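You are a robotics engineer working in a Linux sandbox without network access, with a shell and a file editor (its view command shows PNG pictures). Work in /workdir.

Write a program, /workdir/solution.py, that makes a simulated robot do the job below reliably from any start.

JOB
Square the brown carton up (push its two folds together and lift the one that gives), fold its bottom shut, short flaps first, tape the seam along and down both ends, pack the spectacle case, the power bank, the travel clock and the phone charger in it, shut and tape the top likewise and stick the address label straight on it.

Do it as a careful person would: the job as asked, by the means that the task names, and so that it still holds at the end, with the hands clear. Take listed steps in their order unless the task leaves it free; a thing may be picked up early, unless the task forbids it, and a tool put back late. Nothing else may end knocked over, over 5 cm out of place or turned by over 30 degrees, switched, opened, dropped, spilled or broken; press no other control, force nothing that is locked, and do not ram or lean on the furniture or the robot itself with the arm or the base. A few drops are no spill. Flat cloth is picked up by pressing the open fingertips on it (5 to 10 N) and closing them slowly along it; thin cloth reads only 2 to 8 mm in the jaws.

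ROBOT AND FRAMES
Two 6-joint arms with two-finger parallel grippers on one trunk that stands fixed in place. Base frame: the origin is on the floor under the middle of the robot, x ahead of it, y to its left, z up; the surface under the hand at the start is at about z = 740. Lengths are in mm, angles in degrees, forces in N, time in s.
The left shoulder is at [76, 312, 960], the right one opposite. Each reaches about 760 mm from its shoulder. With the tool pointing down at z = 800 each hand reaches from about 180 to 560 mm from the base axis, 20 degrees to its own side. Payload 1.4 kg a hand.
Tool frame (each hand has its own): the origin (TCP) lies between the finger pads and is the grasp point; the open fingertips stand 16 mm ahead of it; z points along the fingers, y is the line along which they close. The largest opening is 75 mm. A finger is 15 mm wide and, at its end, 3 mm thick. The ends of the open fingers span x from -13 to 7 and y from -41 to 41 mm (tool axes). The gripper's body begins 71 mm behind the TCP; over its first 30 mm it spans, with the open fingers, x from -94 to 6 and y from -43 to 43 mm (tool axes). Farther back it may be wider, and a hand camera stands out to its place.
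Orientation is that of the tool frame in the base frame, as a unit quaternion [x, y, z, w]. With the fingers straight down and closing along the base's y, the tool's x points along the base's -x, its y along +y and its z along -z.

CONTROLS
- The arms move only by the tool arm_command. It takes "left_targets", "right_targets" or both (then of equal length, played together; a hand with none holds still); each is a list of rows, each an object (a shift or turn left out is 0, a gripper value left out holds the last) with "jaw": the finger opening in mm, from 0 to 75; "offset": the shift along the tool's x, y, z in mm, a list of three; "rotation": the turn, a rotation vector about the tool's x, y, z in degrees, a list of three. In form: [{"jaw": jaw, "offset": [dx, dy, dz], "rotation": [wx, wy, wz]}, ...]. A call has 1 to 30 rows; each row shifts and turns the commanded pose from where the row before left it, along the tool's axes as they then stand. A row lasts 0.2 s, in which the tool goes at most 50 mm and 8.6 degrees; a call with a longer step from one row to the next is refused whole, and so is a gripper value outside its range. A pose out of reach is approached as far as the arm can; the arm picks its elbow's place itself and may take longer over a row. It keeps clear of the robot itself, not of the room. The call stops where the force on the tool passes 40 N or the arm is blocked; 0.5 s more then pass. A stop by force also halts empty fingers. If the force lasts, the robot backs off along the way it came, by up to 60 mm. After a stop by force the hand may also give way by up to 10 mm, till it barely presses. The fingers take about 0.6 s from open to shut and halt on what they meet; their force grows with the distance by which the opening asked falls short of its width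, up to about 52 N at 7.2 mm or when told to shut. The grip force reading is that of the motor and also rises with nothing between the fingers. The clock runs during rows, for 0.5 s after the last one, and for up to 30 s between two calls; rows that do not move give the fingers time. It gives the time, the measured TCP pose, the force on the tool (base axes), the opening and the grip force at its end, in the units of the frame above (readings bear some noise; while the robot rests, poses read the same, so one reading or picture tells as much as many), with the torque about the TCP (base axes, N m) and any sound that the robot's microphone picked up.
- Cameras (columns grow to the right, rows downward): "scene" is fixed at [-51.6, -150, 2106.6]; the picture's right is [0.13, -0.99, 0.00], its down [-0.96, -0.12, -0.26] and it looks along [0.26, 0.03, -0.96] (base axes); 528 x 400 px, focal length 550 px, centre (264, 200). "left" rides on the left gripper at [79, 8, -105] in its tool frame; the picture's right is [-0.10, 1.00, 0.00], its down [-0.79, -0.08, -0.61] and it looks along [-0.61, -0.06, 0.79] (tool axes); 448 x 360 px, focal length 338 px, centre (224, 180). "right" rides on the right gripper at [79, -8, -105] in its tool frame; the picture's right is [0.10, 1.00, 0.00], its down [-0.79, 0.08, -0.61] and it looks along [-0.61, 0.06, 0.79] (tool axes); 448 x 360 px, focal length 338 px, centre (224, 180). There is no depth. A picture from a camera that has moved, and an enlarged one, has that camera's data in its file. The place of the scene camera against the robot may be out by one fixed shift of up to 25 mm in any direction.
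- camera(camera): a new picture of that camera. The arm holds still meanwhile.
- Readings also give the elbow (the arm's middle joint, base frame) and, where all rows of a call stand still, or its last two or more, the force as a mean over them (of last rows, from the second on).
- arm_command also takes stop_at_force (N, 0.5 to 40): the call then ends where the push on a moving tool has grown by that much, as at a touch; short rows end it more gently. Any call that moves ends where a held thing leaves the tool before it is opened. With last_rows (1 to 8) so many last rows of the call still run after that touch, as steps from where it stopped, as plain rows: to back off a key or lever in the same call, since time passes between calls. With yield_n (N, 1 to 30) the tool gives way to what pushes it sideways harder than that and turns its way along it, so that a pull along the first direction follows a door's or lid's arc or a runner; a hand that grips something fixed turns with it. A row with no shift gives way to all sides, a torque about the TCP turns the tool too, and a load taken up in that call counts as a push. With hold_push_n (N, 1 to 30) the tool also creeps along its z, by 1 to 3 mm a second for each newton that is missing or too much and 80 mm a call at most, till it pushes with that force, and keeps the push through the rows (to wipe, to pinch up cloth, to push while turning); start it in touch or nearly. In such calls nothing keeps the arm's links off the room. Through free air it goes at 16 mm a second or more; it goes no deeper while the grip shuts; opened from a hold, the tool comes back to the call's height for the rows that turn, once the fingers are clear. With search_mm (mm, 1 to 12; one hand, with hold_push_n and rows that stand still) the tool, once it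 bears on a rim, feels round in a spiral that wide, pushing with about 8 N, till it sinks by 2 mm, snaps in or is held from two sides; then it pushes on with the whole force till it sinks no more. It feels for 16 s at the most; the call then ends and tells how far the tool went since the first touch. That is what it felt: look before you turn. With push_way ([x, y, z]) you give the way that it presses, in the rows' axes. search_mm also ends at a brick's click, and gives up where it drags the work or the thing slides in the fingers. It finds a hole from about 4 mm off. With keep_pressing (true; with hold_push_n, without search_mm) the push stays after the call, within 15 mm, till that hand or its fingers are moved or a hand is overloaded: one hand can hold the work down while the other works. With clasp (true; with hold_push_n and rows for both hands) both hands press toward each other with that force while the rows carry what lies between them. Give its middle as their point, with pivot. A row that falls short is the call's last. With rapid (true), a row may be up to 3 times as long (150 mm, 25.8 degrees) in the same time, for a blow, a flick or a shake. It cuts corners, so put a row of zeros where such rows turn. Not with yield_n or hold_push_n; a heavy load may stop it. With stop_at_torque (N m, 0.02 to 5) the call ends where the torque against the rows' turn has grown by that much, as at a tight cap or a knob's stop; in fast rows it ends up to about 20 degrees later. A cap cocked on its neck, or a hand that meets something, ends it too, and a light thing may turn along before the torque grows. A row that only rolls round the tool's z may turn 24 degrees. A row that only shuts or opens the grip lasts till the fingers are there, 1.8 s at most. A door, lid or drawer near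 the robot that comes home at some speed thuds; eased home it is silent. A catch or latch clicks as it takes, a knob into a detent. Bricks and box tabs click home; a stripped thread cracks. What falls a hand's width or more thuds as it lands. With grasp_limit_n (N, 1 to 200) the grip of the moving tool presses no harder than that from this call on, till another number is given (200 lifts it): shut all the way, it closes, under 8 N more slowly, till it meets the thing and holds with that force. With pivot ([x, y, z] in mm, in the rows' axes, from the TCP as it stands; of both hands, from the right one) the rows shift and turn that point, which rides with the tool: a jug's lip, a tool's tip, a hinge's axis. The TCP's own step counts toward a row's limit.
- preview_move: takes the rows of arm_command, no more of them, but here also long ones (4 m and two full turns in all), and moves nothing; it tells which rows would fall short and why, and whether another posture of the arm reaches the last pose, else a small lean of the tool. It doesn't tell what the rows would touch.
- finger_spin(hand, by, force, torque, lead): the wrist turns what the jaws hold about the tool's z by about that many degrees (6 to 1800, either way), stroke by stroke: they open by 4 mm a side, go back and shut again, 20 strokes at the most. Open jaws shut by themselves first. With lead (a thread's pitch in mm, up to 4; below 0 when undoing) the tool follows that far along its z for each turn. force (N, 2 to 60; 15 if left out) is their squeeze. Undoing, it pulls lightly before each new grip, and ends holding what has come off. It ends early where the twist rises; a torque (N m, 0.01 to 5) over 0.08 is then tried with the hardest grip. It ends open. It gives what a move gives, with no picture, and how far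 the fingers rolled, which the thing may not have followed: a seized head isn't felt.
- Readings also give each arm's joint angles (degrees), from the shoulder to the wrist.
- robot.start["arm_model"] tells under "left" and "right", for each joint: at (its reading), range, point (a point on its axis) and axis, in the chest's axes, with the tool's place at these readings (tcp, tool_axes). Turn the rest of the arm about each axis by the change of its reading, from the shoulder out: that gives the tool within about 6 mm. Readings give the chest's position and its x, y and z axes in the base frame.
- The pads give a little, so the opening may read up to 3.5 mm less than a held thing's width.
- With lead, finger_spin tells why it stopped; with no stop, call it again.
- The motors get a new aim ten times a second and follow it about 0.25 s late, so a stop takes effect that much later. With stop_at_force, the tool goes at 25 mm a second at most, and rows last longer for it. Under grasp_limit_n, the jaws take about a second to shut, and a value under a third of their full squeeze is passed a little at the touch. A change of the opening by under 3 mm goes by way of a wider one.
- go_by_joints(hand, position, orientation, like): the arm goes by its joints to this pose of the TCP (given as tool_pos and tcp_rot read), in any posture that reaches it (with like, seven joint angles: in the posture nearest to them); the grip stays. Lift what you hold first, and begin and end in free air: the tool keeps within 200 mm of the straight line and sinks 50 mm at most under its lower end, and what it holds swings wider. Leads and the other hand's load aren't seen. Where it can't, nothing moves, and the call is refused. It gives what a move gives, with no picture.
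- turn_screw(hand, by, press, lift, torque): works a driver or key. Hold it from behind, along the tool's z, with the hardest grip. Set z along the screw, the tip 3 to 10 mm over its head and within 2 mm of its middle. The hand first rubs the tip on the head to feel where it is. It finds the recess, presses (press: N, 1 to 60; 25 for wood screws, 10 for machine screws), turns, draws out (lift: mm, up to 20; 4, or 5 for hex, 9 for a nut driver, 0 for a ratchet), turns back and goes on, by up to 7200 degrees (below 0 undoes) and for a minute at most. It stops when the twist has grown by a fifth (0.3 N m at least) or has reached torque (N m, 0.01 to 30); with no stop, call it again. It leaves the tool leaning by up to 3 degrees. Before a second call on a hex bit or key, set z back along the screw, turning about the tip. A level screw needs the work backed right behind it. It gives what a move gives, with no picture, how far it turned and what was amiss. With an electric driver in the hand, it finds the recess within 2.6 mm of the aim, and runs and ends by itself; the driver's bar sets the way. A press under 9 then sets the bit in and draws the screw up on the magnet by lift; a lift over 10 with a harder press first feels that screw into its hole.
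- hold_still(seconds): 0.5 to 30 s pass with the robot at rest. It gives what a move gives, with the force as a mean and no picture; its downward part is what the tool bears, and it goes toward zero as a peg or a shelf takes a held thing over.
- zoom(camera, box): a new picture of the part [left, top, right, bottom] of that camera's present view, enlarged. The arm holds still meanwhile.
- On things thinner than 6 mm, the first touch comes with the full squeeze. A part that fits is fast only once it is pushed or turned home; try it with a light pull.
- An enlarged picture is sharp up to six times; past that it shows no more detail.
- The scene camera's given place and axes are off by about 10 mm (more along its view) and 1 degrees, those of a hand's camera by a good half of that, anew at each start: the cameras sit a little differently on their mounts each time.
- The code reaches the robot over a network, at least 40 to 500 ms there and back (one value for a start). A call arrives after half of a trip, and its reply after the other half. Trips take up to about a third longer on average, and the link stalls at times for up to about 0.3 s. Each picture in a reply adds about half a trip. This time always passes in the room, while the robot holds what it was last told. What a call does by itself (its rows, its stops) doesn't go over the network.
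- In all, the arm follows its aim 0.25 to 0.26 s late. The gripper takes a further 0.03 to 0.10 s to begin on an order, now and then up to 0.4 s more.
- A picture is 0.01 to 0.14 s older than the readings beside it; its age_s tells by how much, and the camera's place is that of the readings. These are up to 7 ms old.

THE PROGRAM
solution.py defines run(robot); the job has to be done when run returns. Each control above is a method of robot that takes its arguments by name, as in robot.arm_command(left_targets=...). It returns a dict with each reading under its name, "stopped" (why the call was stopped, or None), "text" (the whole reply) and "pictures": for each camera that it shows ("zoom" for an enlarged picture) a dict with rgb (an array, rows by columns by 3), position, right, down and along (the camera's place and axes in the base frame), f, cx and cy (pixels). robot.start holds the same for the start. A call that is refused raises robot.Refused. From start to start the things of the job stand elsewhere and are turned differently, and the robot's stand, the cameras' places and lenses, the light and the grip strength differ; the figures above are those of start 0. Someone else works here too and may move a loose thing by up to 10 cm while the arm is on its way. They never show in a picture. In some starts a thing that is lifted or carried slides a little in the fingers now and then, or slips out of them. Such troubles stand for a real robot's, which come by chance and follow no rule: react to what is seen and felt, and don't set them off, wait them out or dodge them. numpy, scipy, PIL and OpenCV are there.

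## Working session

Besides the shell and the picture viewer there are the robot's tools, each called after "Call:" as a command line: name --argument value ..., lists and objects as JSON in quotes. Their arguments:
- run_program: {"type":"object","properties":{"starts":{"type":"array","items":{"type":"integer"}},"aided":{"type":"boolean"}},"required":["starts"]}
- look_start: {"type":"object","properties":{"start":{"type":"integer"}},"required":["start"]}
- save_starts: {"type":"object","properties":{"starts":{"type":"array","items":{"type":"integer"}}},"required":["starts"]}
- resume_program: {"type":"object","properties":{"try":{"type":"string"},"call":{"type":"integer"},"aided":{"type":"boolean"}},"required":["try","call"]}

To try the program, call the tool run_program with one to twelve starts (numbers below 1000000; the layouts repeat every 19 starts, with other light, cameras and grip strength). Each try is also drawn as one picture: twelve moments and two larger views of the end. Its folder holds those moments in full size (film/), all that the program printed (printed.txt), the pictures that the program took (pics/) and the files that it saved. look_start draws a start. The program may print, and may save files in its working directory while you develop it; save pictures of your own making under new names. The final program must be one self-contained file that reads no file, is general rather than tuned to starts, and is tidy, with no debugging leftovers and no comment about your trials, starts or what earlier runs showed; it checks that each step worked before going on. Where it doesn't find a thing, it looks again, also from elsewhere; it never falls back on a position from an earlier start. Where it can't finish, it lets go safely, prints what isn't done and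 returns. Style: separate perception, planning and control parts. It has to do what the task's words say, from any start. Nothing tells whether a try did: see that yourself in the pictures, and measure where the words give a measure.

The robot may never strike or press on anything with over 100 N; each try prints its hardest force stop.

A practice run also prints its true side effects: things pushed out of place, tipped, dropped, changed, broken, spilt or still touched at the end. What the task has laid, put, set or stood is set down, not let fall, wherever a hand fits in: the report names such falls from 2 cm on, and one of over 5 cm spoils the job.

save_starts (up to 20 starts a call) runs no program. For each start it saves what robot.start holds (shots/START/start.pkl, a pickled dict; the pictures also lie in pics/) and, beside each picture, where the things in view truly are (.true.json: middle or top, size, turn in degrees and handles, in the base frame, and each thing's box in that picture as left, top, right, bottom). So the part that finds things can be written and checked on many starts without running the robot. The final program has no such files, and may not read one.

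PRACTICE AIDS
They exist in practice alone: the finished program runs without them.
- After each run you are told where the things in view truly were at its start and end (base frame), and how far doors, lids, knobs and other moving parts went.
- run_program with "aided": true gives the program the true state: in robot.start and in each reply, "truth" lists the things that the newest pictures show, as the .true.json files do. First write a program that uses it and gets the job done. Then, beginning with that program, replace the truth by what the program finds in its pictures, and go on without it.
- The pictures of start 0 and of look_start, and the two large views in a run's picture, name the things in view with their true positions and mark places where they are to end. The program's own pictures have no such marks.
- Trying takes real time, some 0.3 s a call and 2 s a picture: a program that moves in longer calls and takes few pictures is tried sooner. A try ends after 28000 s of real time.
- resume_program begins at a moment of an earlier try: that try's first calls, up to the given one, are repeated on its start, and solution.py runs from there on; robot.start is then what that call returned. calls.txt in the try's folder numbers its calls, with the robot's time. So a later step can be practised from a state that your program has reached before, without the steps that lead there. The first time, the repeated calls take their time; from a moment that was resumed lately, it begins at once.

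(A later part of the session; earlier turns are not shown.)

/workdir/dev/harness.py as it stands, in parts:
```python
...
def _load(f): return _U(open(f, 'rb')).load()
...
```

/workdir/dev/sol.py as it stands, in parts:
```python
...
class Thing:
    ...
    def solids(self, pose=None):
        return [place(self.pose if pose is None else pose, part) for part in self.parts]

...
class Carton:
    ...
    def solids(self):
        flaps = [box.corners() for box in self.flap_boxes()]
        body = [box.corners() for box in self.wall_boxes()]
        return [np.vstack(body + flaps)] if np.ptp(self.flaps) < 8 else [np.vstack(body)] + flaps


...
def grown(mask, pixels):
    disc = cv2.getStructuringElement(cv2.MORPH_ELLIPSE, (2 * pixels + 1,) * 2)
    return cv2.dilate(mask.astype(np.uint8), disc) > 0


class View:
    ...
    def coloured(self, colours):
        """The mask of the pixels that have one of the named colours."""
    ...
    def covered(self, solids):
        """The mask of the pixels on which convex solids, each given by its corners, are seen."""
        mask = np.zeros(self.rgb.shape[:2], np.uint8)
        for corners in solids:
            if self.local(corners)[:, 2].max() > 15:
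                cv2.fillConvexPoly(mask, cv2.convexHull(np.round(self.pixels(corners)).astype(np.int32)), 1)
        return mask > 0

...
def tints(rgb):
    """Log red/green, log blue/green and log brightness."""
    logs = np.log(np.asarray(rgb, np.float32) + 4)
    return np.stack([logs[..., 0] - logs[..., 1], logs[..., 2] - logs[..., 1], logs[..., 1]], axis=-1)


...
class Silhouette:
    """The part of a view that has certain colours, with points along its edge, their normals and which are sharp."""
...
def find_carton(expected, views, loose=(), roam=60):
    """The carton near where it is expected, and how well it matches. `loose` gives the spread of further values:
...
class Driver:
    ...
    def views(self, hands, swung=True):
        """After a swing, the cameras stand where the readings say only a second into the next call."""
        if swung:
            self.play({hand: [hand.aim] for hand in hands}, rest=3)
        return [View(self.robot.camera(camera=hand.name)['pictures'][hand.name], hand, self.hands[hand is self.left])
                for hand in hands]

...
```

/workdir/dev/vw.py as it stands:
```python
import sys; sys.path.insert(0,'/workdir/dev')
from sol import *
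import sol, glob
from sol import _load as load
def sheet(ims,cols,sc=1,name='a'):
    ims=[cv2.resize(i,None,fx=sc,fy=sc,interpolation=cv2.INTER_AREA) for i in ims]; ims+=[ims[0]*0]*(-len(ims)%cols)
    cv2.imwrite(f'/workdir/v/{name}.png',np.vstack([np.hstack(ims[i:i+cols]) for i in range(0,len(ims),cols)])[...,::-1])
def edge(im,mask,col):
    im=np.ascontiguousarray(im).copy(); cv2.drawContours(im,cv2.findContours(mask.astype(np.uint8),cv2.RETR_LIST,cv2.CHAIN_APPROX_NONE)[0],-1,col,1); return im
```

Call:
run_program --starts '[15,16,17,18,22,31]' --aided true

```text
start 15: the program ran to its end; ended at 1399 s after 669 calls; force stops 0; side effects: none; picture: runs/106_start15/film.png
truly, at the start (base frame, mm): brown carton middle [340.0, -245.0, 742.0], turned -90.0 degrees; spectacle case middle [285.0, 133.0, 757.0], turned -29.0 degrees; brown carton inside top [295.0, -245.0, 818.0], turned -90.0 degrees; power bank middle [253.0, -72.0, 751.0], turned -87.0 degrees; travel clock middle [400.0, -81.0, 753.0], turned 34.0 degrees; phone charger middle [400.0, 153.0, 754.0], turned 34.0 degrees; address label middle [510.0, 20.0, 815.0], turned -90.0 degrees; brown carton back wall middle [340.0, -395.0, 751.0], turned to 178.0 degrees (shut 90.0, open 0.0); brown carton back bottom flap middle [251.0, -395.0, 751.0], turned to 0.0 degrees (shut 90.0, open 0.0); brown carton front bottom flap middle [251.0, -245.0, 742.0], turned to 0.0 degrees (shut 90.0, open 0.0); brown carton left bottom flap middle [255.0, -210.0, 748.0], turned to 0.0 degrees (shut 90.0, open 0.0); brown carton left wall middle [340.0, -210.0, 748.0], turned to 2.0 degrees (shut 90.0, open 0.0); brown carton back top flap middle [429.0, -395.0, 751.0], turned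 to 0.0 degrees (shut 90.0, open 0.0); brown carton front top flap middle [429.0, -245.0, 742.0], turned to 0.0 degrees (shut 90.0, open 0.0); brown carton left top flap middle [425.0, -210.0, 748.0], turned to 0.0 degrees (shut 90.0, open 0.0); carton leaflet middle [568.0, -310.0, 883.0], turned -90.0 degrees
truly, at the end (base frame, mm): brown carton middle [464.0, -142.0, 792.0], turned -88.0 degrees; address label middle [354.0, -132.0, 845.0], turned -179.0 degrees; brown carton right top flap middle [389.0, -217.0, 837.0], turned to 92.8 degrees (shut 90.0, open 0.0); brown carton right wall middle [390.0, -255.0, 792.0], turned to 90.3 degrees (shut 90.0, open 0.0); brown carton back top flap middle [348.0, -144.0, 843.0], turned to 90.3 degrees (shut 90.0, open 0.0); brown carton back wall middle [310.0, -145.0, 792.0], turned to 89.7 degrees (shut 90.0, open 0.0); brown carton front top flap middle [426.0, -143.0, 843.0], turned to 90.3 degrees (shut 90.0, open 0.0); carton leaflet middle [568.0, -310.0, 883.0], turned -90.0 degrees; brown carton left top flap middle [385.0, -70.0, 839.0], turned to 90.2 degrees (shut 90.0, open 0.0); red tape gun middle [381.0, -639.0, 769.0], turned 5.0 degrees; brown carton left wall middle [384.0, -32.0, 792.0], turned to 90.3 degrees (shut 90.0, open 0.0)
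truly, parts that move: brown carton back wall turns from 90 (shut) to 0 (open) degrees: 178 at the start, 45 to 178 on the way, 89.7 at the end; brown carton back bottom flap turns from 90 (shut) to 0 (open) degrees: 0 at the start, 0 to 90.6 on the way, 90 at the end; brown carton front bottom flap turns from 90 (shut) to 0 (open) degrees: 0 at the start, -0.1 to 90.5 on the way, 90 at the end; brown carton left bottom flap turns from 90 (shut) to 0 (open) degrees: 0 at the start, 0 to 156.8 on the way, 89.7 at the end; brown carton left wall turns from 90 (shut) to 0 (open) degrees: 2 at the start, 2 to 135.1 on the way, 90.3 at the end; brown carton back top flap turns from 90 (shut) to 0 (open) degrees: 0 at the start, -2 to 90.5 on the way, 90.3 at the end; brown carton front top flap turns from 90 (shut) to 0 (open) degrees: 0 at the start, -1.8 to 90.5 on the way, 90.3 at the end; brown carton left top flap turns from 90 (shut) to 0 (open) degrees: 0 at the start, 0 to 138.5 on the way, 90.2 at the end
1@48 2@77 3@115 4@137 <149 stopped in row 3 (left hand): the arm was blocked; the comma> 5@186 6@199 7@229 8@248 9@313 10@326 11@338 12@386 13@429 14@454 15@497 16@526 17@545 18@602 19@617 20@638 21@662 22@667 23@669 real 1711 cpu 168

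start 16: the program ran to its end; ended at 383 s after 185 calls; force stops 0; side effects: none; picture: runs/106_start16/film.png
truly, at the start (base frame, mm): spectacle case middle [288.0, 232.0, 757.0], turned 174.0 degrees; brown carton inside top [295.0, -195.0, 818.0], turned -90.0 degrees; power bank middle [216.0, 51.0, 751.0], turned 1.0 degrees; travel clock middle [511.0, 181.0, 753.0], turned -37.0 degrees; phone charger middle [401.0, 166.0, 754.0], turned -56.0 degrees; address label middle [510.0, 70.0, 815.0], turned -90.0 degrees; brown carton left wall middle [340.0, -160.0, 748.0], turned to 2.0 degrees (shut 90.0, open 0.0); brown carton left bottom flap middle [255.0, -160.0, 748.0], turned to 0.0 degrees (shut 90.0, open 0.0); brown carton front bottom flap middle [251.0, -195.0, 742.0], turned to 0.0 degrees (shut 90.0, open 0.0); brown carton left top flap middle [425.0, -160.0, 748.0], turned to 0.0 degrees (shut 90.0, open 0.0); brown carton front top flap middle [429.0, -195.0, 742.0], turned to 0.0 degrees (shut 90.0, open 0.0); brown carton back wall middle [340.0, -345.0, 751.0], turned to 178.0 degrees (shut 90.0, open 0.0); brown carton back bottom flap middle [251.0, -345.0, 751.0], turned to 0.0 degrees (shut 90.0, open 0.0); carton leaflet middle [568.0, -260.0, 883.0], turned -90.0 degrees; brown carton back top flap middle [429.0, -345.0, 751.0], turned to 0.0 degrees (shut 90.0, open 0.0); label feeder middle [536.0, 70.0, 777.0], turned -90.0 degrees
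truly, at the end (base frame, mm): brown carton middle [318.0, -115.0, 866.0], turned -98.0 degrees; spectacle case middle [288.0, 232.0, 757.0], turned 174.0 degrees; brown carton inside top [395.0, -125.0, 911.0], turned -98.0 degrees; power bank middle [391.0, 280.0, 751.0], turned 1.0 degrees; travel clock middle [511.0, 181.0, 753.0], turned -37.0 degrees; phone charger middle [401.0, 166.0, 754.0], turned -56.0 degrees; address label middle [510.0, 70.0, 815.0], turned -90.0 degrees; brown carton right bottom flap middle [380.0, -236.0, 951.0], turned to 0.0 degrees (shut 90.0, open 0.0); brown carton left bottom flap middle [409.0, -15.0, 951.0], turned to -0.0 degrees (shut 90.0, open 0.0); brown carton right wall middle [380.0, -236.0, 866.0], turned to 89.6 degrees (shut 90.0, open 0.0); brown carton front bottom flap middle [318.0, -115.0, 955.0], turned to 0.1 degrees (shut 90.0, open 0.0); brown carton left wall middle [409.0, -15.0, 866.0], turned to 89.6 degrees (shut 90.0, open 0.0); brown carton back bottom flap middle [471.0, -136.0, 955.0], turned to 0.0 degrees (shut 90.0, open 0.0); brown carton right top flap middle [380.0, -236.0, 782.0], turned to 0.0 degrees (shut 90.0, open 0.0); brown carton left top flap middle [409.0, -15.0, 782.0], turned to 1.2 degrees (shut 90.0, open 0.0); brown carton back wall middle [471.0, -136.0, 866.0], turned to 90.4 degrees (shut 90.0, open 0.0)
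truly, parts that move: brown carton left wall turns from 90 (shut) to 0 (open) degrees: 2 at the start, 2 to 135.1 on the way, 89.6 at the end; brown carton left bottom flap turns from 90 (shut) to 0 (open) degrees: 0 at the start, 0 to 0 on the way, -0 at the end; brown carton front bottom flap turns from 90 (shut) to 0 (open) degrees: 0 at the start, 0 to 0.1 on the way, 0.1 at the end; brown carton left top flap turns from 90 (shut) to 0 (open) degrees: 0 at the start, 0 to 2.6 on the way, 1.2 at the end; brown carton front top flap turns from 90 (shut) to 0 (open) degrees: 0 at the start, 0 to 0 on the way, 0 at the end; brown carton back wall turns from 90 (shut) to 0 (open) degrees: 178 at the start, 45 to 178 on the way, 90.4 at the end; brown carton back bottom flap turns from 90 (shut) to 0 (open) degrees: 0 at the start, 0 to 0 on the way, 0 at the end; brown carton back top flap turns from 90 (shut) to 0 (open) degrees: 0 at the start, -0.2 to 0 on the way, -0.1 at the end
1@50 2@79 3@100 4@118 5@147 <159 the carton did not turn over> <172 the carton is not as it should be> <185 the carton is not as it should be> FAIL 5 standing it up 185 Setback('the carton is not as it should be')
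real 521 cpu 41

start 17: the program ran to its end; ended at 1906 s after 764 calls; force stops 1, the hardest at 40 N; side effects: none; picture: runs/106_start17/film.png
truly, at the start (base frame, mm): spectacle case middle [544.0, 212.0, 757.0], turned 34.0 degrees; brown carton inside top [394.0, -200.0, 818.0], turned -98.0 degrees; power bank middle [349.0, -17.0, 751.0], turned -18.0 degrees; travel clock middle [403.0, 223.0, 753.0], turned 112.0 degrees; phone charger middle [455.0, 21.0, 754.0], turned -12.0 degrees; address label middle [550.0, 33.0, 815.0], turned -80.0 degrees; brown carton left bottom flap middle [358.0, -160.0, 748.0], turned to 0.0 degrees (shut 90.0, open 0.0); brown carton front bottom flap middle [350.0, -194.0, 742.0], turned to 0.0 degrees (shut 90.0, open 0.0); brown carton left wall middle [443.0, -171.0, 748.0], turned to 2.0 degrees (shut 90.0, open 0.0); brown carton back bottom flap middle [330.0, -343.0, 751.0], turned to 0.0 degrees (shut 90.0, open 0.0); brown carton back wall middle [418.0, -355.0, 751.0], turned to 178.0 degrees (shut 90.0, open 0.0); brown carton right bottom flap middle [329.0, -378.0, 744.0], turned to -0.0 degrees (shut 90.0, open 0.0); brown carton left top flap middle [527.0, -183.0, 748.0], turned to 0.0 degrees (shut 90.0, open 0.0); brown carton front top flap middle [526.0, -218.0, 742.0], turned to 0.0 degrees (shut 90.0, open 0.0); brown carton right wall middle [414.0, -390.0, 744.0], turned to 2.0 degrees (shut 90.0, open 0.0); brown carton back top flap middle [506.0, -366.0, 751.0], turned to 0.0 degrees (shut 90.0, open 0.0)
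truly, at the end (base frame, mm): brown carton middle [487.0, -133.0, 792.0], turned -89.0 degrees; address label middle [381.0, -131.0, 845.0], turned -177.0 degrees; brown carton right top flap middle [412.0, -209.0, 839.0], turned to 89.9 degrees (shut 90.0, open 0.0); brown carton right wall middle [413.0, -247.0, 792.0], turned to 89.6 degrees (shut 90.0, open 0.0); brown carton back top flap middle [371.0, -137.0, 843.0], turned to 90.2 degrees (shut 90.0, open 0.0); brown carton back wall middle [333.0, -138.0, 792.0], turned to 90.4 degrees (shut 90.0, open 0.0); brown carton front top flap middle [449.0, -134.0, 843.0], turned to 90.2 degrees (shut 90.0, open 0.0); brown carton left top flap middle [408.0, -62.0, 839.0], turned to 89.9 degrees (shut 90.0, open 0.0); red tape gun middle [497.0, -604.0, 769.0], turned 24.0 degrees; carton leaflet middle [662.0, -267.0, 883.0], turned -90.0 degrees; brown carton left wall middle [407.0, -24.0, 792.0], turned to 89.6 degrees (shut 90.0, open 0.0)
truly, parts that move: brown carton left bottom flap turns from 90 (shut) to 0 (open) degrees: 0 at the start, 0 to 155.7 on the way, 89.7 at the end; brown carton front bottom flap turns from 90 (shut) to 0 (open) degrees: 0 at the start, 0 to 90.6 on the way, 90 at the end; brown carton left wall turns from 90 (shut) to 0 (open) degrees: 2 at the start, 2 to 135.1 on the way, 89.6 at the end; brown carton back bottom flap turns from 90 (shut) to 0 (open) degrees: 0 at the start, 0 to 90.6 on the way, 90 at the end; brown carton back wall turns from 90 (shut) to 0 (open) degrees: 178 at the start, 45 to 178 on the way, 90.4 at the end; brown carton right bottom flap turns from 90 (shut) to 0 (open) degrees: -0 at the start, -0 to 157.7 on the way, 89.7 at the end; brown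 carton left top flap turns from 90 (shut) to 0 (open) degrees: 0 at the start, 0 to 138.6 on the way, 89.9 at the end; brown carton front top flap turns from 90 (shut) to 0 (open) degrees: 0 at the start, -0.3 to 90.3 on the way, 90.2 at the end
1@49 2@79 <104 stopped in row 5 (left hand): the force on the tool passed i> <171 the phone charger could not be gripped> 3@227 4@243 5@273 6@286 7@316 8@335 9@405 10@416 11@428 12@476 13@499 14@541 15@585 16@615 17@634 <676 stopped in row 28 (right hand): the arm was blocked; the com> 18@698 19@711 20@730 21@757 22@762 23@764 real 2140 cpu 248

start 18: the program ran to its end; ended at 1437 s after 629 calls; force stops 0; side effects: none; picture: runs/106_start18/film.png
truly, at the start (base frame, mm): brown carton middle [291.0, -139.0, 742.0], turned -80.0 degrees; spectacle case middle [268.0, 314.0, 757.0], turned 154.0 degrees; brown carton inside top [247.0, -147.0, 818.0], turned -80.0 degrees; power bank middle [264.0, 95.0, 751.0], turned -160.0 degrees; travel clock middle [389.0, 119.0, 753.0], turned -149.0 degrees; phone charger middle [381.0, 346.0, 754.0], turned -49.0 degrees; address label middle [535.0, 215.0, 815.0], turned -94.0 degrees; brown carton left wall middle [286.0, -104.0, 748.0], turned to 2.0 degrees (shut 90.0, open 0.0); brown carton left bottom flap middle [202.0, -119.0, 748.0], turned to 0.0 degrees (shut 90.0, open 0.0); brown carton left top flap middle [369.0, -90.0, 748.0], turned to 0.0 degrees (shut 90.0, open 0.0); brown carton front bottom flap middle [204.0, -154.0, 742.0], turned to 0.0 degrees (shut 90.0, open 0.0); brown carton front top flap middle [379.0, -124.0, 742.0], turned to 0.0 degrees (shut 90.0, open 0.0); label feeder middle [560.0, 213.0, 777.0], turned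 -94.0 degrees; brown carton back wall middle [316.0, -287.0, 751.0], turned to 178.0 degrees (shut 90.0, open 0.0); brown carton back bottom flap middle [229.0, -302.0, 751.0], turned to 0.0 degrees (shut 90.0, open 0.0); carton leaflet middle [559.0, -191.0, 883.0], turned -91.0 degrees
truly, at the end (base frame, mm): brown carton middle [466.0, -121.0, 792.0], turned -90.0 degrees; address label middle [363.0, -108.0, 845.0], turned 180.0 degrees; brown carton right top flap middle [389.0, -194.0, 839.0], turned to 90.0 degrees (shut 90.0, open 0.0); brown carton right wall middle [388.0, -232.0, 792.0], turned to 90.1 degrees (shut 90.0, open 0.0); red tape gun middle [366.0, -505.0, 769.0], turned 10.0 degrees; brown carton back top flap middle [350.0, -120.0, 843.0], turned to 90.3 degrees (shut 90.0, open 0.0); brown carton back wall middle [312.0, -120.0, 792.0], turned to 89.9 degrees (shut 90.0, open 0.0); brown carton front top flap middle [428.0, -121.0, 843.0], turned to 90.2 degrees (shut 90.0, open 0.0); carton leaflet middle [559.0, -191.0, 883.0], turned -91.0 degrees; brown carton left top flap middle [389.0, -47.0, 839.0], turned to 90.0 degrees (shut 90.0, open 0.0); label feeder middle [560.0, 213.0, 777.0], turned -94.0 degrees
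truly, parts that move: brown carton left wall turns from 90 (shut) to 0 (open) degrees: 2 at the start, 2 to 135 on the way, 90.1 at the end; brown carton left bottom flap turns from 90 (shut) to 0 (open) degrees: 0 at the start, 0 to 156.1 on the way, 89.7 at the end; brown carton left top flap turns from 90 (shut) to 0 (open) degrees: 0 at the start, 0 to 138.6 on the way, 90 at the end; brown carton front bottom flap turns from 90 (shut) to 0 (open) degrees: 0 at the start, -0.1 to 90.6 on the way, 90 at the end; brown carton front top flap turns from 90 (shut) to 0 (open) degrees: 0 at the start, -3.1 to 90.3 on the way, 90.2 at the end; brown carton back wall turns from 90 (shut) to 0 (open) degrees: 178 at the start, 45 to 178 on the way, 89.9 at the end; brown carton back bottom flap turns from 90 (shut) to 0 (open) degrees: 0 at the start, -5 to 90.6 on the way, 90 at the end; brown carton right bottom flap turns from 90 (shut) to 0 (open) degrees: -0 at the start, -0 to 156 on the way, 89.7 at the end
1@48 2@77 3@112 4@127 5@156 6@169 7@198 8@216 9@285 10@297 11@309 12@354 13@396 14@424 15@472 16@490 17@510 18@565 19@579 20@597 21@622 22@627 23@629 real 1810 cpu 164

start 22: the program ran to its end; ended at 1820 s after 729 calls; force stops 0; side effects: none; picture: runs/106_start22/film.png
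truly, at the start (base frame, mm): spectacle case middle [427.0, 91.0, 757.0], turned -119.0 degrees; brown carton inside top [440.0, -264.0, 818.0], turned -89.0 degrees; power bank middle [577.0, 191.0, 751.0], turned 172.0 degrees; travel clock middle [466.0, -63.0, 753.0], turned 156.0 degrees; phone charger middle [557.0, 1.0, 754.0], turned -57.0 degrees; address label middle [683.0, 41.0, 815.0], turned -95.0 degrees; brown carton front bottom flap middle [396.0, -265.0, 742.0], turned to 0.0 degrees (shut 90.0, open 0.0); brown carton left bottom flap middle [399.0, -229.0, 748.0], turned to 0.0 degrees (shut 90.0, open 0.0); brown carton back bottom flap middle [398.0, -415.0, 751.0], turned to 0.0 degrees (shut 90.0, open 0.0); brown carton left wall middle [484.0, -228.0, 748.0], turned to 2.0 degrees (shut 90.0, open 0.0); brown carton back wall middle [487.0, -413.0, 751.0], turned to 178.0 degrees (shut 90.0, open 0.0); brown carton left top flap middle [569.0, -227.0, 748.0], turned to 0.0 degrees (shut 90.0, open 0.0); brown carton front top flap middle [574.0, -262.0, 742.0], turned to 0.0 degrees (shut 90.0, open 0.0); brown carton back top flap middle [576.0, -412.0, 751.0], turned to 0.0 degrees (shut 90.0, open 0.0); carton leaflet middle [705.0, -270.0, 883.0], turned -92.0 degrees; red tape gun middle [523.0, -642.0, 769.0], turned 28.0 degrees
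truly, at the end (base frame, mm): brown carton middle [491.0, -117.0, 792.0], turned -88.0 degrees; address label middle [382.0, -115.0, 845.0], turned -179.0 degrees; brown carton right top flap middle [417.0, -194.0, 837.0], turned to 92.7 degrees (shut 90.0, open 0.0); brown carton right wall middle [418.0, -232.0, 792.0], turned to 89.3 degrees (shut 90.0, open 0.0); brown carton back top flap middle [376.0, -123.0, 843.0], turned to 90.3 degrees (shut 90.0, open 0.0); brown carton back wall middle [338.0, -124.0, 792.0], turned to 90.7 degrees (shut 90.0, open 0.0); brown carton front top flap middle [453.0, -118.0, 843.0], turned to 90.2 degrees (shut 90.0, open 0.0); brown carton left top flap middle [412.0, -47.0, 839.0], turned to 90.0 degrees (shut 90.0, open 0.0); red tape gun middle [522.0, -635.0, 769.0], turned 27.0 degrees
truly, parts that move: brown carton front bottom flap turns from 90 (shut) to 0 (open) degrees: 0 at the start, 0 to 90.6 on the way, 90 at the end; brown carton left bottom flap turns from 90 (shut) to 0 (open) degrees: 0 at the start, 0 to 158.2 on the way, 89.7 at the end; brown carton back bottom flap turns from 90 (shut) to 0 (open) degrees: 0 at the start, 0 to 90.6 on the way, 90 at the end; brown carton left wall turns from 90 (shut) to 0 (open) degrees: 2 at the start, 2 to 135 on the way, 89.3 at the end; brown carton back wall turns from 90 (shut) to 0 (open) degrees: 178 at the start, 45 to 178 on the way, 90.7 at the end; brown carton left top flap turns from 90 (shut) to 0 (open) degrees: 0 at the start, 0 to 138.5 on the way, 90 at the end; brown carton front top flap turns from 90 (shut) to 0 (open) degrees: 0 at the start, -3.3 to 90.4 on the way, 90.2 at the end; brown carton back top flap turns from 90 (shut) to 0 (open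) degrees: 0 at the start, -1.2 to 90.5 on the way, 90.3 at the end
1@50 2@79 3@144 4@159 5@188 6@201 7@231 8@249 9@338 10@350 11@363 12@409 13@448 14@505 15@562 16@580 17@601 18@660 19@674 20@695 21@722 22@727 23@729 real 1983 cpu 190

start 31: the program ran to its end; ended at 1543 s after 724 calls; force stops 0; side effects: lost gun is still touched; picture: runs/106_start31/film.png
truly, at the start (base frame, mm): brown carton middle [490.0, -195.0, 742.0], turned -90.0 degrees; spectacle case middle [369.0, 173.0, 757.0], turned 14.0 degrees; brown carton inside top [445.0, -195.0, 818.0], turned -90.0 degrees; power bank middle [445.0, 24.0, 751.0], turned 100.0 degrees; travel clock middle [546.0, 218.0, 753.0], turned -15.0 degrees; phone charger middle [571.0, 114.0, 754.0], turned 31.0 degrees; address label middle [660.0, 70.0, 815.0], turned -90.0 degrees; brown carton left bottom flap middle [405.0, -160.0, 748.0], turned to 0.0 degrees (shut 90.0, open 0.0); brown carton front bottom flap middle [401.0, -195.0, 742.0], turned to 0.0 degrees (shut 90.0, open 0.0); brown carton left wall middle [490.0, -160.0, 748.0], turned to 2.0 degrees (shut 90.0, open 0.0); brown carton back bottom flap middle [401.0, -345.0, 751.0], turned to 0.0 degrees (shut 90.0, open 0.0); brown carton right bottom flap middle [405.0, -380.0, 744.0], turned to -0.0 degrees (shut 90.0, open 0.0); brown carton back wall middle [490.0, -345.0, 751.0], turned to 178.0 degrees (shut 90.0, open 0.0); brown carton left top flap middle [575.0, -160.0, 748.0], turned to 0.0 degrees (shut 90.0, open 0.0); brown carton front top flap middle [579.0, -195.0, 742.0], turned to 0.0 degrees (shut 90.0, open 0.0); brown carton right wall middle [490.0, -380.0, 744.0], turned to 2.0 degrees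 (shut 90.0, open 0.0)
truly, at the end (base frame, mm): brown carton middle [501.0, -121.0, 792.0], turned -90.0 degrees; address label middle [660.0, 69.0, 815.0], turned -90.0 degrees; red tape gun middle [407.0, -271.0, 1029.0], turned 81.0 degrees; brown carton right top flap middle [424.0, -197.0, 837.0], turned to 92.8 degrees (shut 90.0, open 0.0); brown carton back top flap middle [385.0, -124.0, 843.0], turned to 90.3 degrees (shut 90.0, open 0.0); brown carton front top flap middle [462.0, -121.0, 843.0], turned to 90.3 degrees (shut 90.0, open 0.0); brown carton right wall middle [424.0, -235.0, 792.0], turned to 88.8 degrees (shut 90.0, open 0.0); brown carton left top flap middle [424.0, -49.0, 839.0], turned to 90.1 degrees (shut 90.0, open 0.0); brown carton back wall middle [347.0, -125.0, 792.0], turned to 91.2 degrees (shut 90.0, open 0.0); carton leaflet middle [718.0, -260.0, 883.0], turned -90.0 degrees; brown carton left wall middle [423.0, -11.0, 792.0], turned to 88.8 degrees (shut 90.0, open 0.0)
truly, parts that move: brown carton left bottom flap turns from 90 (shut) to 0 (open) degrees: 0 at the start, 0 to 156 on the way, 89.7 at the end; brown carton front bottom flap turns from 90 (shut) to 0 (open) degrees: 0 at the start, 0 to 90.6 on the way, 90 at the end; brown carton left wall turns from 90 (shut) to 0 (open) degrees: 2 at the start, 2 to 135 on the way, 88.8 at the end; brown carton back bottom flap turns from 90 (shut) to 0 (open) degrees: 0 at the start, 0 to 90.5 on the way, 90 at the end; brown carton right bottom flap turns from 90 (shut) to 0 (open) degrees: -0 at the start, -0 to 156.1 on the way, 89.7 at the end; brown carton back wall turns from 90 (shut) to 0 (open) degrees: 178 at the start, 45 to 178 on the way, 91.2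 at the end; brown carton left top flap turns from 90 (shut) to 0 (open) degrees: 0 at the start, 0 to 138.6 on the way, 90.1 at the end; brown carton front top flap turns from 90 (shut) to 0 (open) degrees: 0 at the start, -3.5 to 90.4 on the way, 90.3 at the end
1@49 2@79 3@101 <119 stopped in row 5 (right hand): the held thing left the tool;> 4@151 5@180 6@193 7@223 8@242 9@311 10@322 11@334 12@380 13@426 14@471 <521 the phone charger could not be gripped> 15@570 16@600 17@621 <655 the tape did not run on> <721 the right arm cannot take the pose that is needed [from: ] [> <724 the right arm cannot take the pose that is needed [from: ] [> FAIL 17 taping the top 724 Setback('the right arm cannot take the pose that is needed [from: ] [to: r0J3=15 r0*J3=14]')
real 1936 cpu 208
```

```bash
cd /workdir; dev/seg 106 16 79 88 170; dev/seg 106 16 143 185 230 | cut -c1-250
```

```text
79 hol  bw:178 c340,-195,742 y-90 t0? 
# 79 DONE 1 clock 136.7 real 180.9 cpu 11.8
# 79 STEP 2 making room
80 arm r[266,-384,1022] w75 bw:178 c340,-195,742 y-90 t0? 
# 80 shift plan power bank [123.  123.1]
# 80 push out {heading=-12.2 lean=24.7 tilt=18.0 turned=78.2} 58.1 l4s13:le case=5 G0l1s-45=6 pen0.0 {heading=4.3 lean=33.4 tilt=-1.9 turned=-86.3} 31.0 G0l2s-42=10 pen0.
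81 arm l[213,43,821] w0 bw:178 c340,-195,742 y-90 t0? 
82 arm l[244,48,820] w0 bw:178 c340,-195,742 y-90 t0? 
83 arm l[199,80,907] w74 bw:178 c340,-195,742 y-90 t0? 
84 arm l[198,80,907] w74 bw:178 c340,-195,742 y-90 t0? 
# 85 spot power bank 0.9 278,57/-80 err -0.2,-1.0/1.1
# 85 shift plan power bank [0.5 0.6]
86 arm l[272,48,833] w74 bw:178 c340,-195,742 y-90 t0? 
87 arm l[272,48,833] w74 bw:178 c340,-195,742 y-90 t0? 
# 88 spot power bank 1.2 279,57/-81 err 0.8,-1.0/0.4
143 arm l[224,-5,1081] w75 r[256,-374,1052] w75 bw:97 c340,-195,742 y-90 t0? lw:83 rw:83 
144 arm l[224,-5,1082] w75 r[256,-374,1052] w75 bw:97 c340,-195,742 y-90 t0? lw:83 rw:83 
# 146 carton 0.89 359,-178/1.7 c81.5 f[0 0 0 0] err [ 3.6  1.2 -0.3] | bw:97 c355,-168,742 y-89 t0 lw:83 rw:83
147 hol  bw:97 c355,-168,742 y-89 t0 lw:83 rw:83 
# 147 DONE 4 clock 302.7 real 421.0 cpu 32.4
# 147 STEP 5 standing it up
# 147 tumble {middle=-17.9 skew=7.6 short_by=3.2 x=2.6 z=1.1 turning_x=4.9 yaw=-8.7} 1.4  pen0.0
148 arm r[356,-359,863] w62 bw:97 c355,-168,742 y-89 t0 lw:83? rw:83 
149 arm l[337,-8,870] w62 bw:97 c355,-168,742 y-89 t0 lw:83 rw:83 
150 arm l[336,-57,867] w62 r[356,-310,858] w62 c355,-179,769 y-88 t0 
# 150 span 229.5 [-2.4 -0.2 -4. ] [1.3 1.3 1.3] c355,-179,769 y-88 t0
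151 arm l[409,-2,895] w62 r[377,-253,898] w62 c310,-115,882 y-98 t86 
# 151 turned 228.3 [-0.1 -1.2 -0.9] [2.2 1.1 2. ] c310,-115,882 y-98 t86
152 arm l[413,-2,879] w62 r[383,-254,879] w62 c315,-114,867 y-97 t88 
# 152 down 229.0 [-3.4 -0.4  3.1] [1.8 0.8 2.3] c315,-114,867 y-97 t88
153 arm l[422,47,896] w62 r[377,-302,900] w62 c318,-115,866 y-98 t90 
154 arm l[298,93,1117] w75 c318,-115,866 y-98 t90 
155 arm r[261,-258,1093] w75 c318,-115,866 y-98 t90 
156 arm r[257,-253,1100] w75 c318,-115,866 y-98 t90 
157 arm l[298,93,1117] w75 r[257,-253,1100] w75 c318,-115,866 y-98 t90 
# 159 carton 0.59 445,-127/-7.8 c91.5 f[0 0 0 0] err [127.1 -10.5  29.1] | c318,-115,866 y-98 t90
# 159 SETBACK the carton did not turn over | <lambda>:2643 tumble:2305
160 arm l[295,94,1116] w75 r[255,-252,1100] w75 c318,-115,866 y-98 t90 
161 arm l[331,96,1082] w75 r[299,-291,1098] w75 c318,-115,866 y-98 t90 
162 arm l[331,97,1082] w75 r[299,-291,1098] w75 c318,-115,866 y-98 t90 
# 164 carton 0.47 445,-128/-7.7 c90.9 f[0 0 0 0] err [127.3 -11.3  29.1] | c318,-115,866 y-98 t90
165 arm l[362,101,1087] w75 r[276,-344,1111] w75 c318,-115,866 y-98 t90 
166 arm l[363,100,1088] w75 r[276,-344,1111] w75 c318,-115,866 y-98 t90 
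# 168 carton 0.46 446,-126/-7.9 c92.1 f[0 0 0 0] err [128.   -8.6  29. ] | c318,-115,866 y-98 t90
169 arm l[407,179,1112] w75 r[304,-298,1164] w75 c318,-115,866 y-98 t90 
170 arm l[407,179,1112] w75 r[304,-298,1164] w75 c318,-115,866 y-98 t90 
# 172 carton 0.41 446,-125/-7.8 c92.9 f[0 0 0 0] err [128.3  -6.4  28.9] | c318,-115,866 y-98 t90
# 172 SETBACK the carton is not as it should be | recover:2059 see_carton:1895
173 arm l[407,180,1112] w75 r[306,-294,1162] w75 c318,-115,866 y-98 t90 
174 arm l[362,81,1080] w75 r[270,-267,1093] w75 c318,-115,866 y-98 t90 
175 arm l[362,81,1080] w75 r[270,-267,1092] w75 c318,-115,866 y-98 t90 
# 177 carton 0.49 446,-126/-7.9 c91.8 f[0 0 0 0] err [128.  -9.  29.] | c318,-115,866 y-98 t90
178 arm l[373,102,1018] w75 r[284,-283,1128] w75 c318,-115,866 y-98 t90 
179 arm l[374,102,1018] w75 r[285,-283,1129] w75 c318,-115,866 y-98 t90 
# 181 carton 0.51 446,-126/-7.9 c91.9 f[0 0 0 0] err [128.   -8.8  29. ] | c318,-115,866 y-98 t90
182 arm l[334,152,1099] w75 r[307,-351,1115] w75 c318,-115,866 y-98 t90 
183 arm l[334,152,1099] w75 r[307,-351,1115] w75 c318,-115,866 y-98 t90 
# 185 carton 0.50 446,-125/-7.9 c92.7 f[0 0 0 0] err [128.4  -6.9  28.9] | c318,-115,866 y-98 t90
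# 185 SETBACK the carton is not as it should be | recover:2059 see_carton:1895
# 185 Traceback (most recent call last):
```

```bash
cd /workdir && cat >> dev/st.py <<'EOF'
def cartonview(run,k,name='a',states=None):
    (exp,views,loose,found),truth=sol._load(f'/workdir/runs/{run}/k_{k:04d}_carton.pkl')
    c,q=find_carton(exp,views,loose); print('expected',exp,'\nfound',c,q,'\nchosen',found)
    ims=[]
    for v in views[:4]:
        s=Silhouette(v,('card','orange')); im=v.rgb.copy()
        im[s.mask & grown(~s.mask,1)]=(0,255,0); im[s.hidden & grown(~s.hidden,1)]=(255,0,255)
        m=v.covered(c.solids()); im[m & grown(~m,1)]=(255,255,0)
        ims+=[v.rgb,im]
    cv2.imwrite(f'/workdir/v/{name}.png',np.vstack([np.hstack(ims[i:i+4]) for i in range(0,len(ims),4)])[...,::-1])
EOF
dev/py <<'EOF'
cartonview('106_start16',159)
EOF
```

```text
expected Carton(x=np.float64(396.2629086731553), y=-122, yaw=np.float64(-7.1887914220555285), corner=90.0, flaps=(np.float64(0.0), np.float64(0.0), np.float64(0.0), np.float64(0.0)), lying=False, other_end_shut=False) 
found Carton(x=np.float64(398.67088879008054), y=np.float64(-122.3204429981561), yaw=np.float64(-7.353569176250484), corner=np.float64(90.77322657555982), flaps=(np.float64(0.0), np.float64(0.0), np.float64(0.0), np.float64(0.0)), lying=False, other_end_shut=False) 0.5784132841328413 
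chosen Carton(x=np.float64(444.85401598669694), y=np.float64(-127.40090874095456), yaw=np.float64(-7.846598792039536), corner=np.float64(91.46614832831531), flaps=(np.float64(0.0), np.float64(0.0), np.float64(0.0), np.float64(0.0)), lying=True, other_end_shut=False)
```

View /workdir/v/a.png

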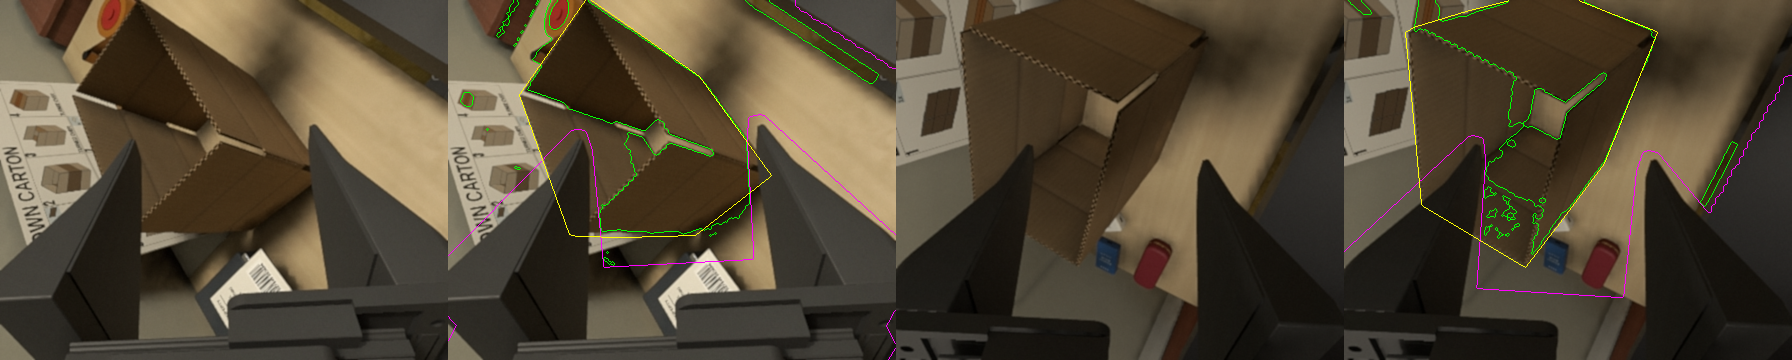

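```bash
cd /workdir && sed -n '/^class View/,/^def matched/p' src/40_views.py | head -90; grep -H " carton 0\.[0-6]" runs/10[0-6]_start*/log.txt | cut -c6-100 | sed 's/\/log.txt:#//' | awk '{print $1,$2,$4,$7,$8,$9,$10}' | tr '\n' ';'; dev/py <<'EOF'
(exp,views,loose,found),truth=sol._load('/workdir/runs/106_start16/k_0159_carton.pkl')
for v,pts in zip(views,([(150,170),(160,140),(120,70),(200,200),(220,110),(380,150),(280,60)],[(1040-896,150),(1000-896,80),(1100-896,30),(1150-896,150),(1230-896,130),(1250-896,50)])):
    t=tints(cv2.blur(v.rgb,(7,7)))
    print([np.round(t[y,x]-v.arm.table_tint,2).tolist() for x,y in pts])
EOF
```

```text
class View:
    """A hand camera's picture with the camera's true pose and the part of it that the robot hides."""

    def __init__(self, picture, arm, other):
        self.rgb = np.array(picture['rgb'], np.uint8)
        self.focal, self.centre = picture['f'], vec(picture['cx'], picture['cy']) - 0.5
        self.arm, self.mount = arm, arm.mount_in(picture)
        self.posture = arm.posture(arm.read)
        self.pose = self._kinds = None
        self.locate()
        self.hidden = self._robot_mask(arm, other)

    def locate(self):
        """Works out the camera's pose by the arm's present calibration."""
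        self.pose = self.arm.pose_in(self.posture) @ self.mount @ self.arm.mount_error

    def local(self, points):
        return (points - self.pose[:3, 3]) @ self.pose[:3, :3]

    def pixels(self, points):
        local = self.local(points)
        return self.centre + self.focal * local[..., :2] / np.maximum(local[..., 2:], 15)

    def bearings(self, pixels):
        flat = (np.asarray(pixels, float) - self.centre) / self.focal
        return unit(np.concatenate([flat, np.ones_like(flat[..., :1])], axis=-1))

    def at_height(self, pixels, z):
        rays = self.bearings(pixels) @ self.pose[:3, :3].T
        return self.pose[:3, 3] + rays * (z - self.pose[2, 3]) / np.minimum(rays[..., 2:], -0.05)

    def shows(self, points):
        """Which points lie in the part of the picture that the robot leaves free."""
        free = sampled((~self.hidden).astype(np.uint8), self.pixels(points).reshape(1, -1, 2))
        return (free.reshape(points.shape[:-1]) > 0) & (self.local(points)[..., 2] > 50)

    def coloured(self, colours):
        """The mask of the pixels that have one of the named colours."""
        if self._kinds is None:
            tint = tints(cv2.GaussianBlur(self.rgb.astype(np.float32), (0, 0), 0.9)) - self.arm.table_tint
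            nearest = np.argmin([(tint[..., 0] - a) ** 2 + (tint[..., 1] - b) ** 2 for a, b in COLOURS.values()], axis=0)
            warmer_than_table = tint[..., 0] - tint[..., 1] > 0.08 - 0.12 * np.minimum(tint[..., 2], 0)
            nearest = np.where(nearest < 2, warmer_than_table, nearest)     # shadows warm the table's colour too
            neutral = np.abs(tint[..., :2] - COLOURS['white']).max(axis=-1) < 0.17
            self._kinds = np.where(neutral & (tint[..., 2] < -0.62), len(COLOURS), nearest).astype(np.uint8)
        return np.isin([*COLOURS, 'black'], colours)[self._kinds]

    def covered(self, solids):
        """The mask of the pixels on which convex solids, each given by its corners, are seen."""
        mask = np.zeros(self.rgb.shape[:2], np.uint8)
        for corners in solids:
            if self.local(corners)[:, 2].max() > 15:
                cv2.fillConvexPoly(mask, cv2.convexHull(np.round(self.pixels(corners)).astype(np.int32)), 1)
        return mask > 0

    def _robot_mask(self, arm, other):
        solids = [place(arm.pose, [(x, sign * (arm.width / 2 + out * (8 - 0.3 * z)), z)
                                   for x, z in FINGER_OUTLINE for out in (0, 1)]) for sign in (-1, 1)]
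        solids.append(Box(arm.pose @ shift(-44, 0, -69), vec(50, 48, 11)).corners())
        ball = unit(np.vstack([CUBE, np.eye(3), -np.eye(3)]))
        solids += [centre + 1.25 * radius * ball for centre, radius in zip(*other.spheres(other.joints))]
        pixels = np.indices(self.rgb.shape[1::-1]).T[2::4, 2::4]
        on_deck = DECK.distance(self.at_height(pixels, DECK.pose[2, 3] + DECK.half[2])) < 1
        return grown(self.covered(solids) | on_deck.repeat(4, axis=0).repeat(4, axis=1), 5)


def matched_features(views):
100_start2 176 0.65 f[0 0 0 0];100_start2 442 0.68 f[0 0 0 0];100_start4 241 0.63 f[56 5 88 88];100_start4 280 0.67 f[59 43 88 88];100_start5 442 0.65 f[0 0 0 0];100_start6 191 0.63 f[0 0 0 0];100_start6 201 0.52 f[0 0 0 0];100_start6 205 0.49 f[0 0 0 0];100_start6 210 0.60 f[0 0 0 0];101_start10 160 0.69 f[0 0 0 0];101_start10 172 0.64 f[0 0 0 0];101_start10 185 0.57 f[0 0 0 0];101_start10 348 0.68 f[0 0 0 0];101_start10 405 0.64 f[0 0 0 0];101_start10 466 0.65 f[0 0 0 0];101_start10 515 0.63 f[0 0 0 0];101_start10 554 0.58 f[0 0 0 0];101_start10 651 0.54 f[0 0 0 0];101_start10 655 0.59 f[0 0 0 0];101_start10 693 0.59 f[0 0 0 0];101_start10 733 0.61 f[0 0 0 0];101_start10 817 0.65 f[0 0 0 0];101_start10 878 0.56 f[0 0 0 0];101_start11 175 0.69 f[0 0 0 0];101_start11 188 0.65 f[0 0 0 0];101_start11 205 0.60 f[ 2 1 88;101_start11 269 0.55 f[53 55 88 88];101_start11 273 0.59 f[52 52 88 88];101_start11 282 0.64 f[90 90 90 90];101_start11 333 0.63 f[90 90 90 90];101_start11 345 0.59 f[0 0 0 0];101_start11 626 0.69 f[55 55 88 88];101_start13 135 0.63 f[0 0 0 0];101_start13 174 0.65 f[0 0 0 0];101_start13 331 0.62 f[0 0 0 0];101_start13 457 0.67 f[0 0 0 0];101_start13 498 0.69 f[0 0 0 0];101_start13 549 0.66 f[0 0 0 0];101_start14 153 0.69 f[0 0 0 0];101_start14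 167 0.64 f[0 0 0 0];101_start14 296 0.66 f[0 0 0 0];101_start14 340 0.64 f[0 0 0 0];101_start14 382 0.67 f[0 0 0 0];101_start14 471 0.69 f[0 0 0 0];101_start14 483 0.65 f[0 0 0 0];101_start15 195 0.47 f[0 0 0 0];101_start15 199 0.38 f[0 0 0 0];101_start15 203 0.37 f[0 0 0 0];101_start15 209 0.48 f[0 0 0 0];101_start15 213 0.47 f[0 0 0 0];101_start15 219 0.41 f[0 0 0 0];101_start15 224 0.42 f[0 0 0 0];101_start15 228 0.35 f[0 0 0 0];101_start15 232 0.34 f[0 0 0 0];101_start8 171 0.61 f[0 0 0 0];101_start8 183 0.64 f[0 0 0 0];101_start8 200 0.63 f[-3 4 88 88];101_start8 218 0.69 f[ 2 21 88;101_start8 250 0.68 f[ 5 23 88;101_start8 255 0.68 f[ 5 23 88;101_start8 266 0.67 f[ 5 23 88;105_start10 172 0.67 f[0 0 0 0];105_start10 184 0.69 f[0 0 0 0];105_start10 361 0.68 f[0 0 0 0];105_start10 406 0.66 f[0 0 0 0];105_start10 449 0.61 f[0 0 0 0];105_start2 163 0.60 f[0 0 0 0];105_start2 429 0.68 f[0 0 0 0];105_start2 480 0.66 f[0 0 0 0];105_start8 166 0.68 f[0 0 0 0];106_start15 198 0.66 f[0 0 0 0];106_start16 159 0.59 f[0 0 0 0];106_start16 164 0.47 f[0 0 0 0];106_start16 168 0.46 f[0 0 0 0];106_start16 172 0.41 f[0 0 0 0];106_start16 177 0.49 f[0 0 0 0];106_start16 181 0.51 f[0 0 0 0];106_start16 185 0.50 f[0 0 0 0];106_start18 353 0.68 f[0 0 0 0];106_start18 395 0.69 f[0 0 0 0];106_start18 423 0.67 f[0 0 0 0];106_start22 447 0.68 f[0 0 0 0];106_start22 504 0.63 f[0 0 0 0];106_start31 204 0.69 f[0 0 0 0];106_start31 467 0.67 f[0 0 0 0];[[0.07999999821186066, -0.05000000074505806, -0.8799999952316284], [0.07999999821186066, -0.07000000029802322, -0.8799999952316284], [0.20000000298023224, -0.4000000059604645, -1.5499999523162842], [0.18000000715255737, -0.2800000011920929, -1.2699999809265137], [0.11999999731779099, -0.11999999731779099, -0.8299999833106995], [-0.009999999776482582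, 0.019999999552965164, -0.009999999776482582], [0.03999999910593033, -0.09000000357627869, -1.0199999809265137]]
[[0.07000000029802322, -0.05999999865889549, -1.0], [0.05999999865889549, -0.07999999821186066, -0.7900000214576721], [0.12999999523162842, -0.2199999988079071, -0.8799999952316284], [0.10999999940395355, -0.12999999523162842, -0.8999999761581421], [0.0, 0.0, -0.07999999821186066], [0.029999999329447746, -0.07999999821186066, -0.9599999785423279]]
```

```bash
cd /workdir && dev/py <<'EOF'
ims=[]
for run,k in (('106_start16',159),('101_start10',651),('101_start11',269),('100_start6',201)):
  (exp,views,loose,found),truth=sol._load(f'/workdir/runs/{run}/k_{k:04d}_carton.pkl')
  for v in views[:2]:
    t=tints(cv2.GaussianBlur(v.rgb.astype(np.float32),(0,0),0.9))-v.arm.table_tint
    u=cv2.GaussianBlur(t[...,0]+0.38*t[...,1],(0,0),2)
    im=v.rgb.copy(); m=v.coloured(('card','orange')); im[m & grown(~m,1)]=(0,255,0)
    c=cv2.applyColorMap(np.clip(u*1600+80,0,255).astype(np.uint8),cv2.COLORMAP_JET)[...,::-1].copy(); c[~v.coloured(('card','orange','table'))]=0
    ims+=[im,c]
cv2.imwrite('/workdir/v/a.png',np.vstack([np.hstack(ims[i:i+4]) for i in range(0,len(ims),4)])[...,::-1])
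EOF
```

```text
(no output)
```

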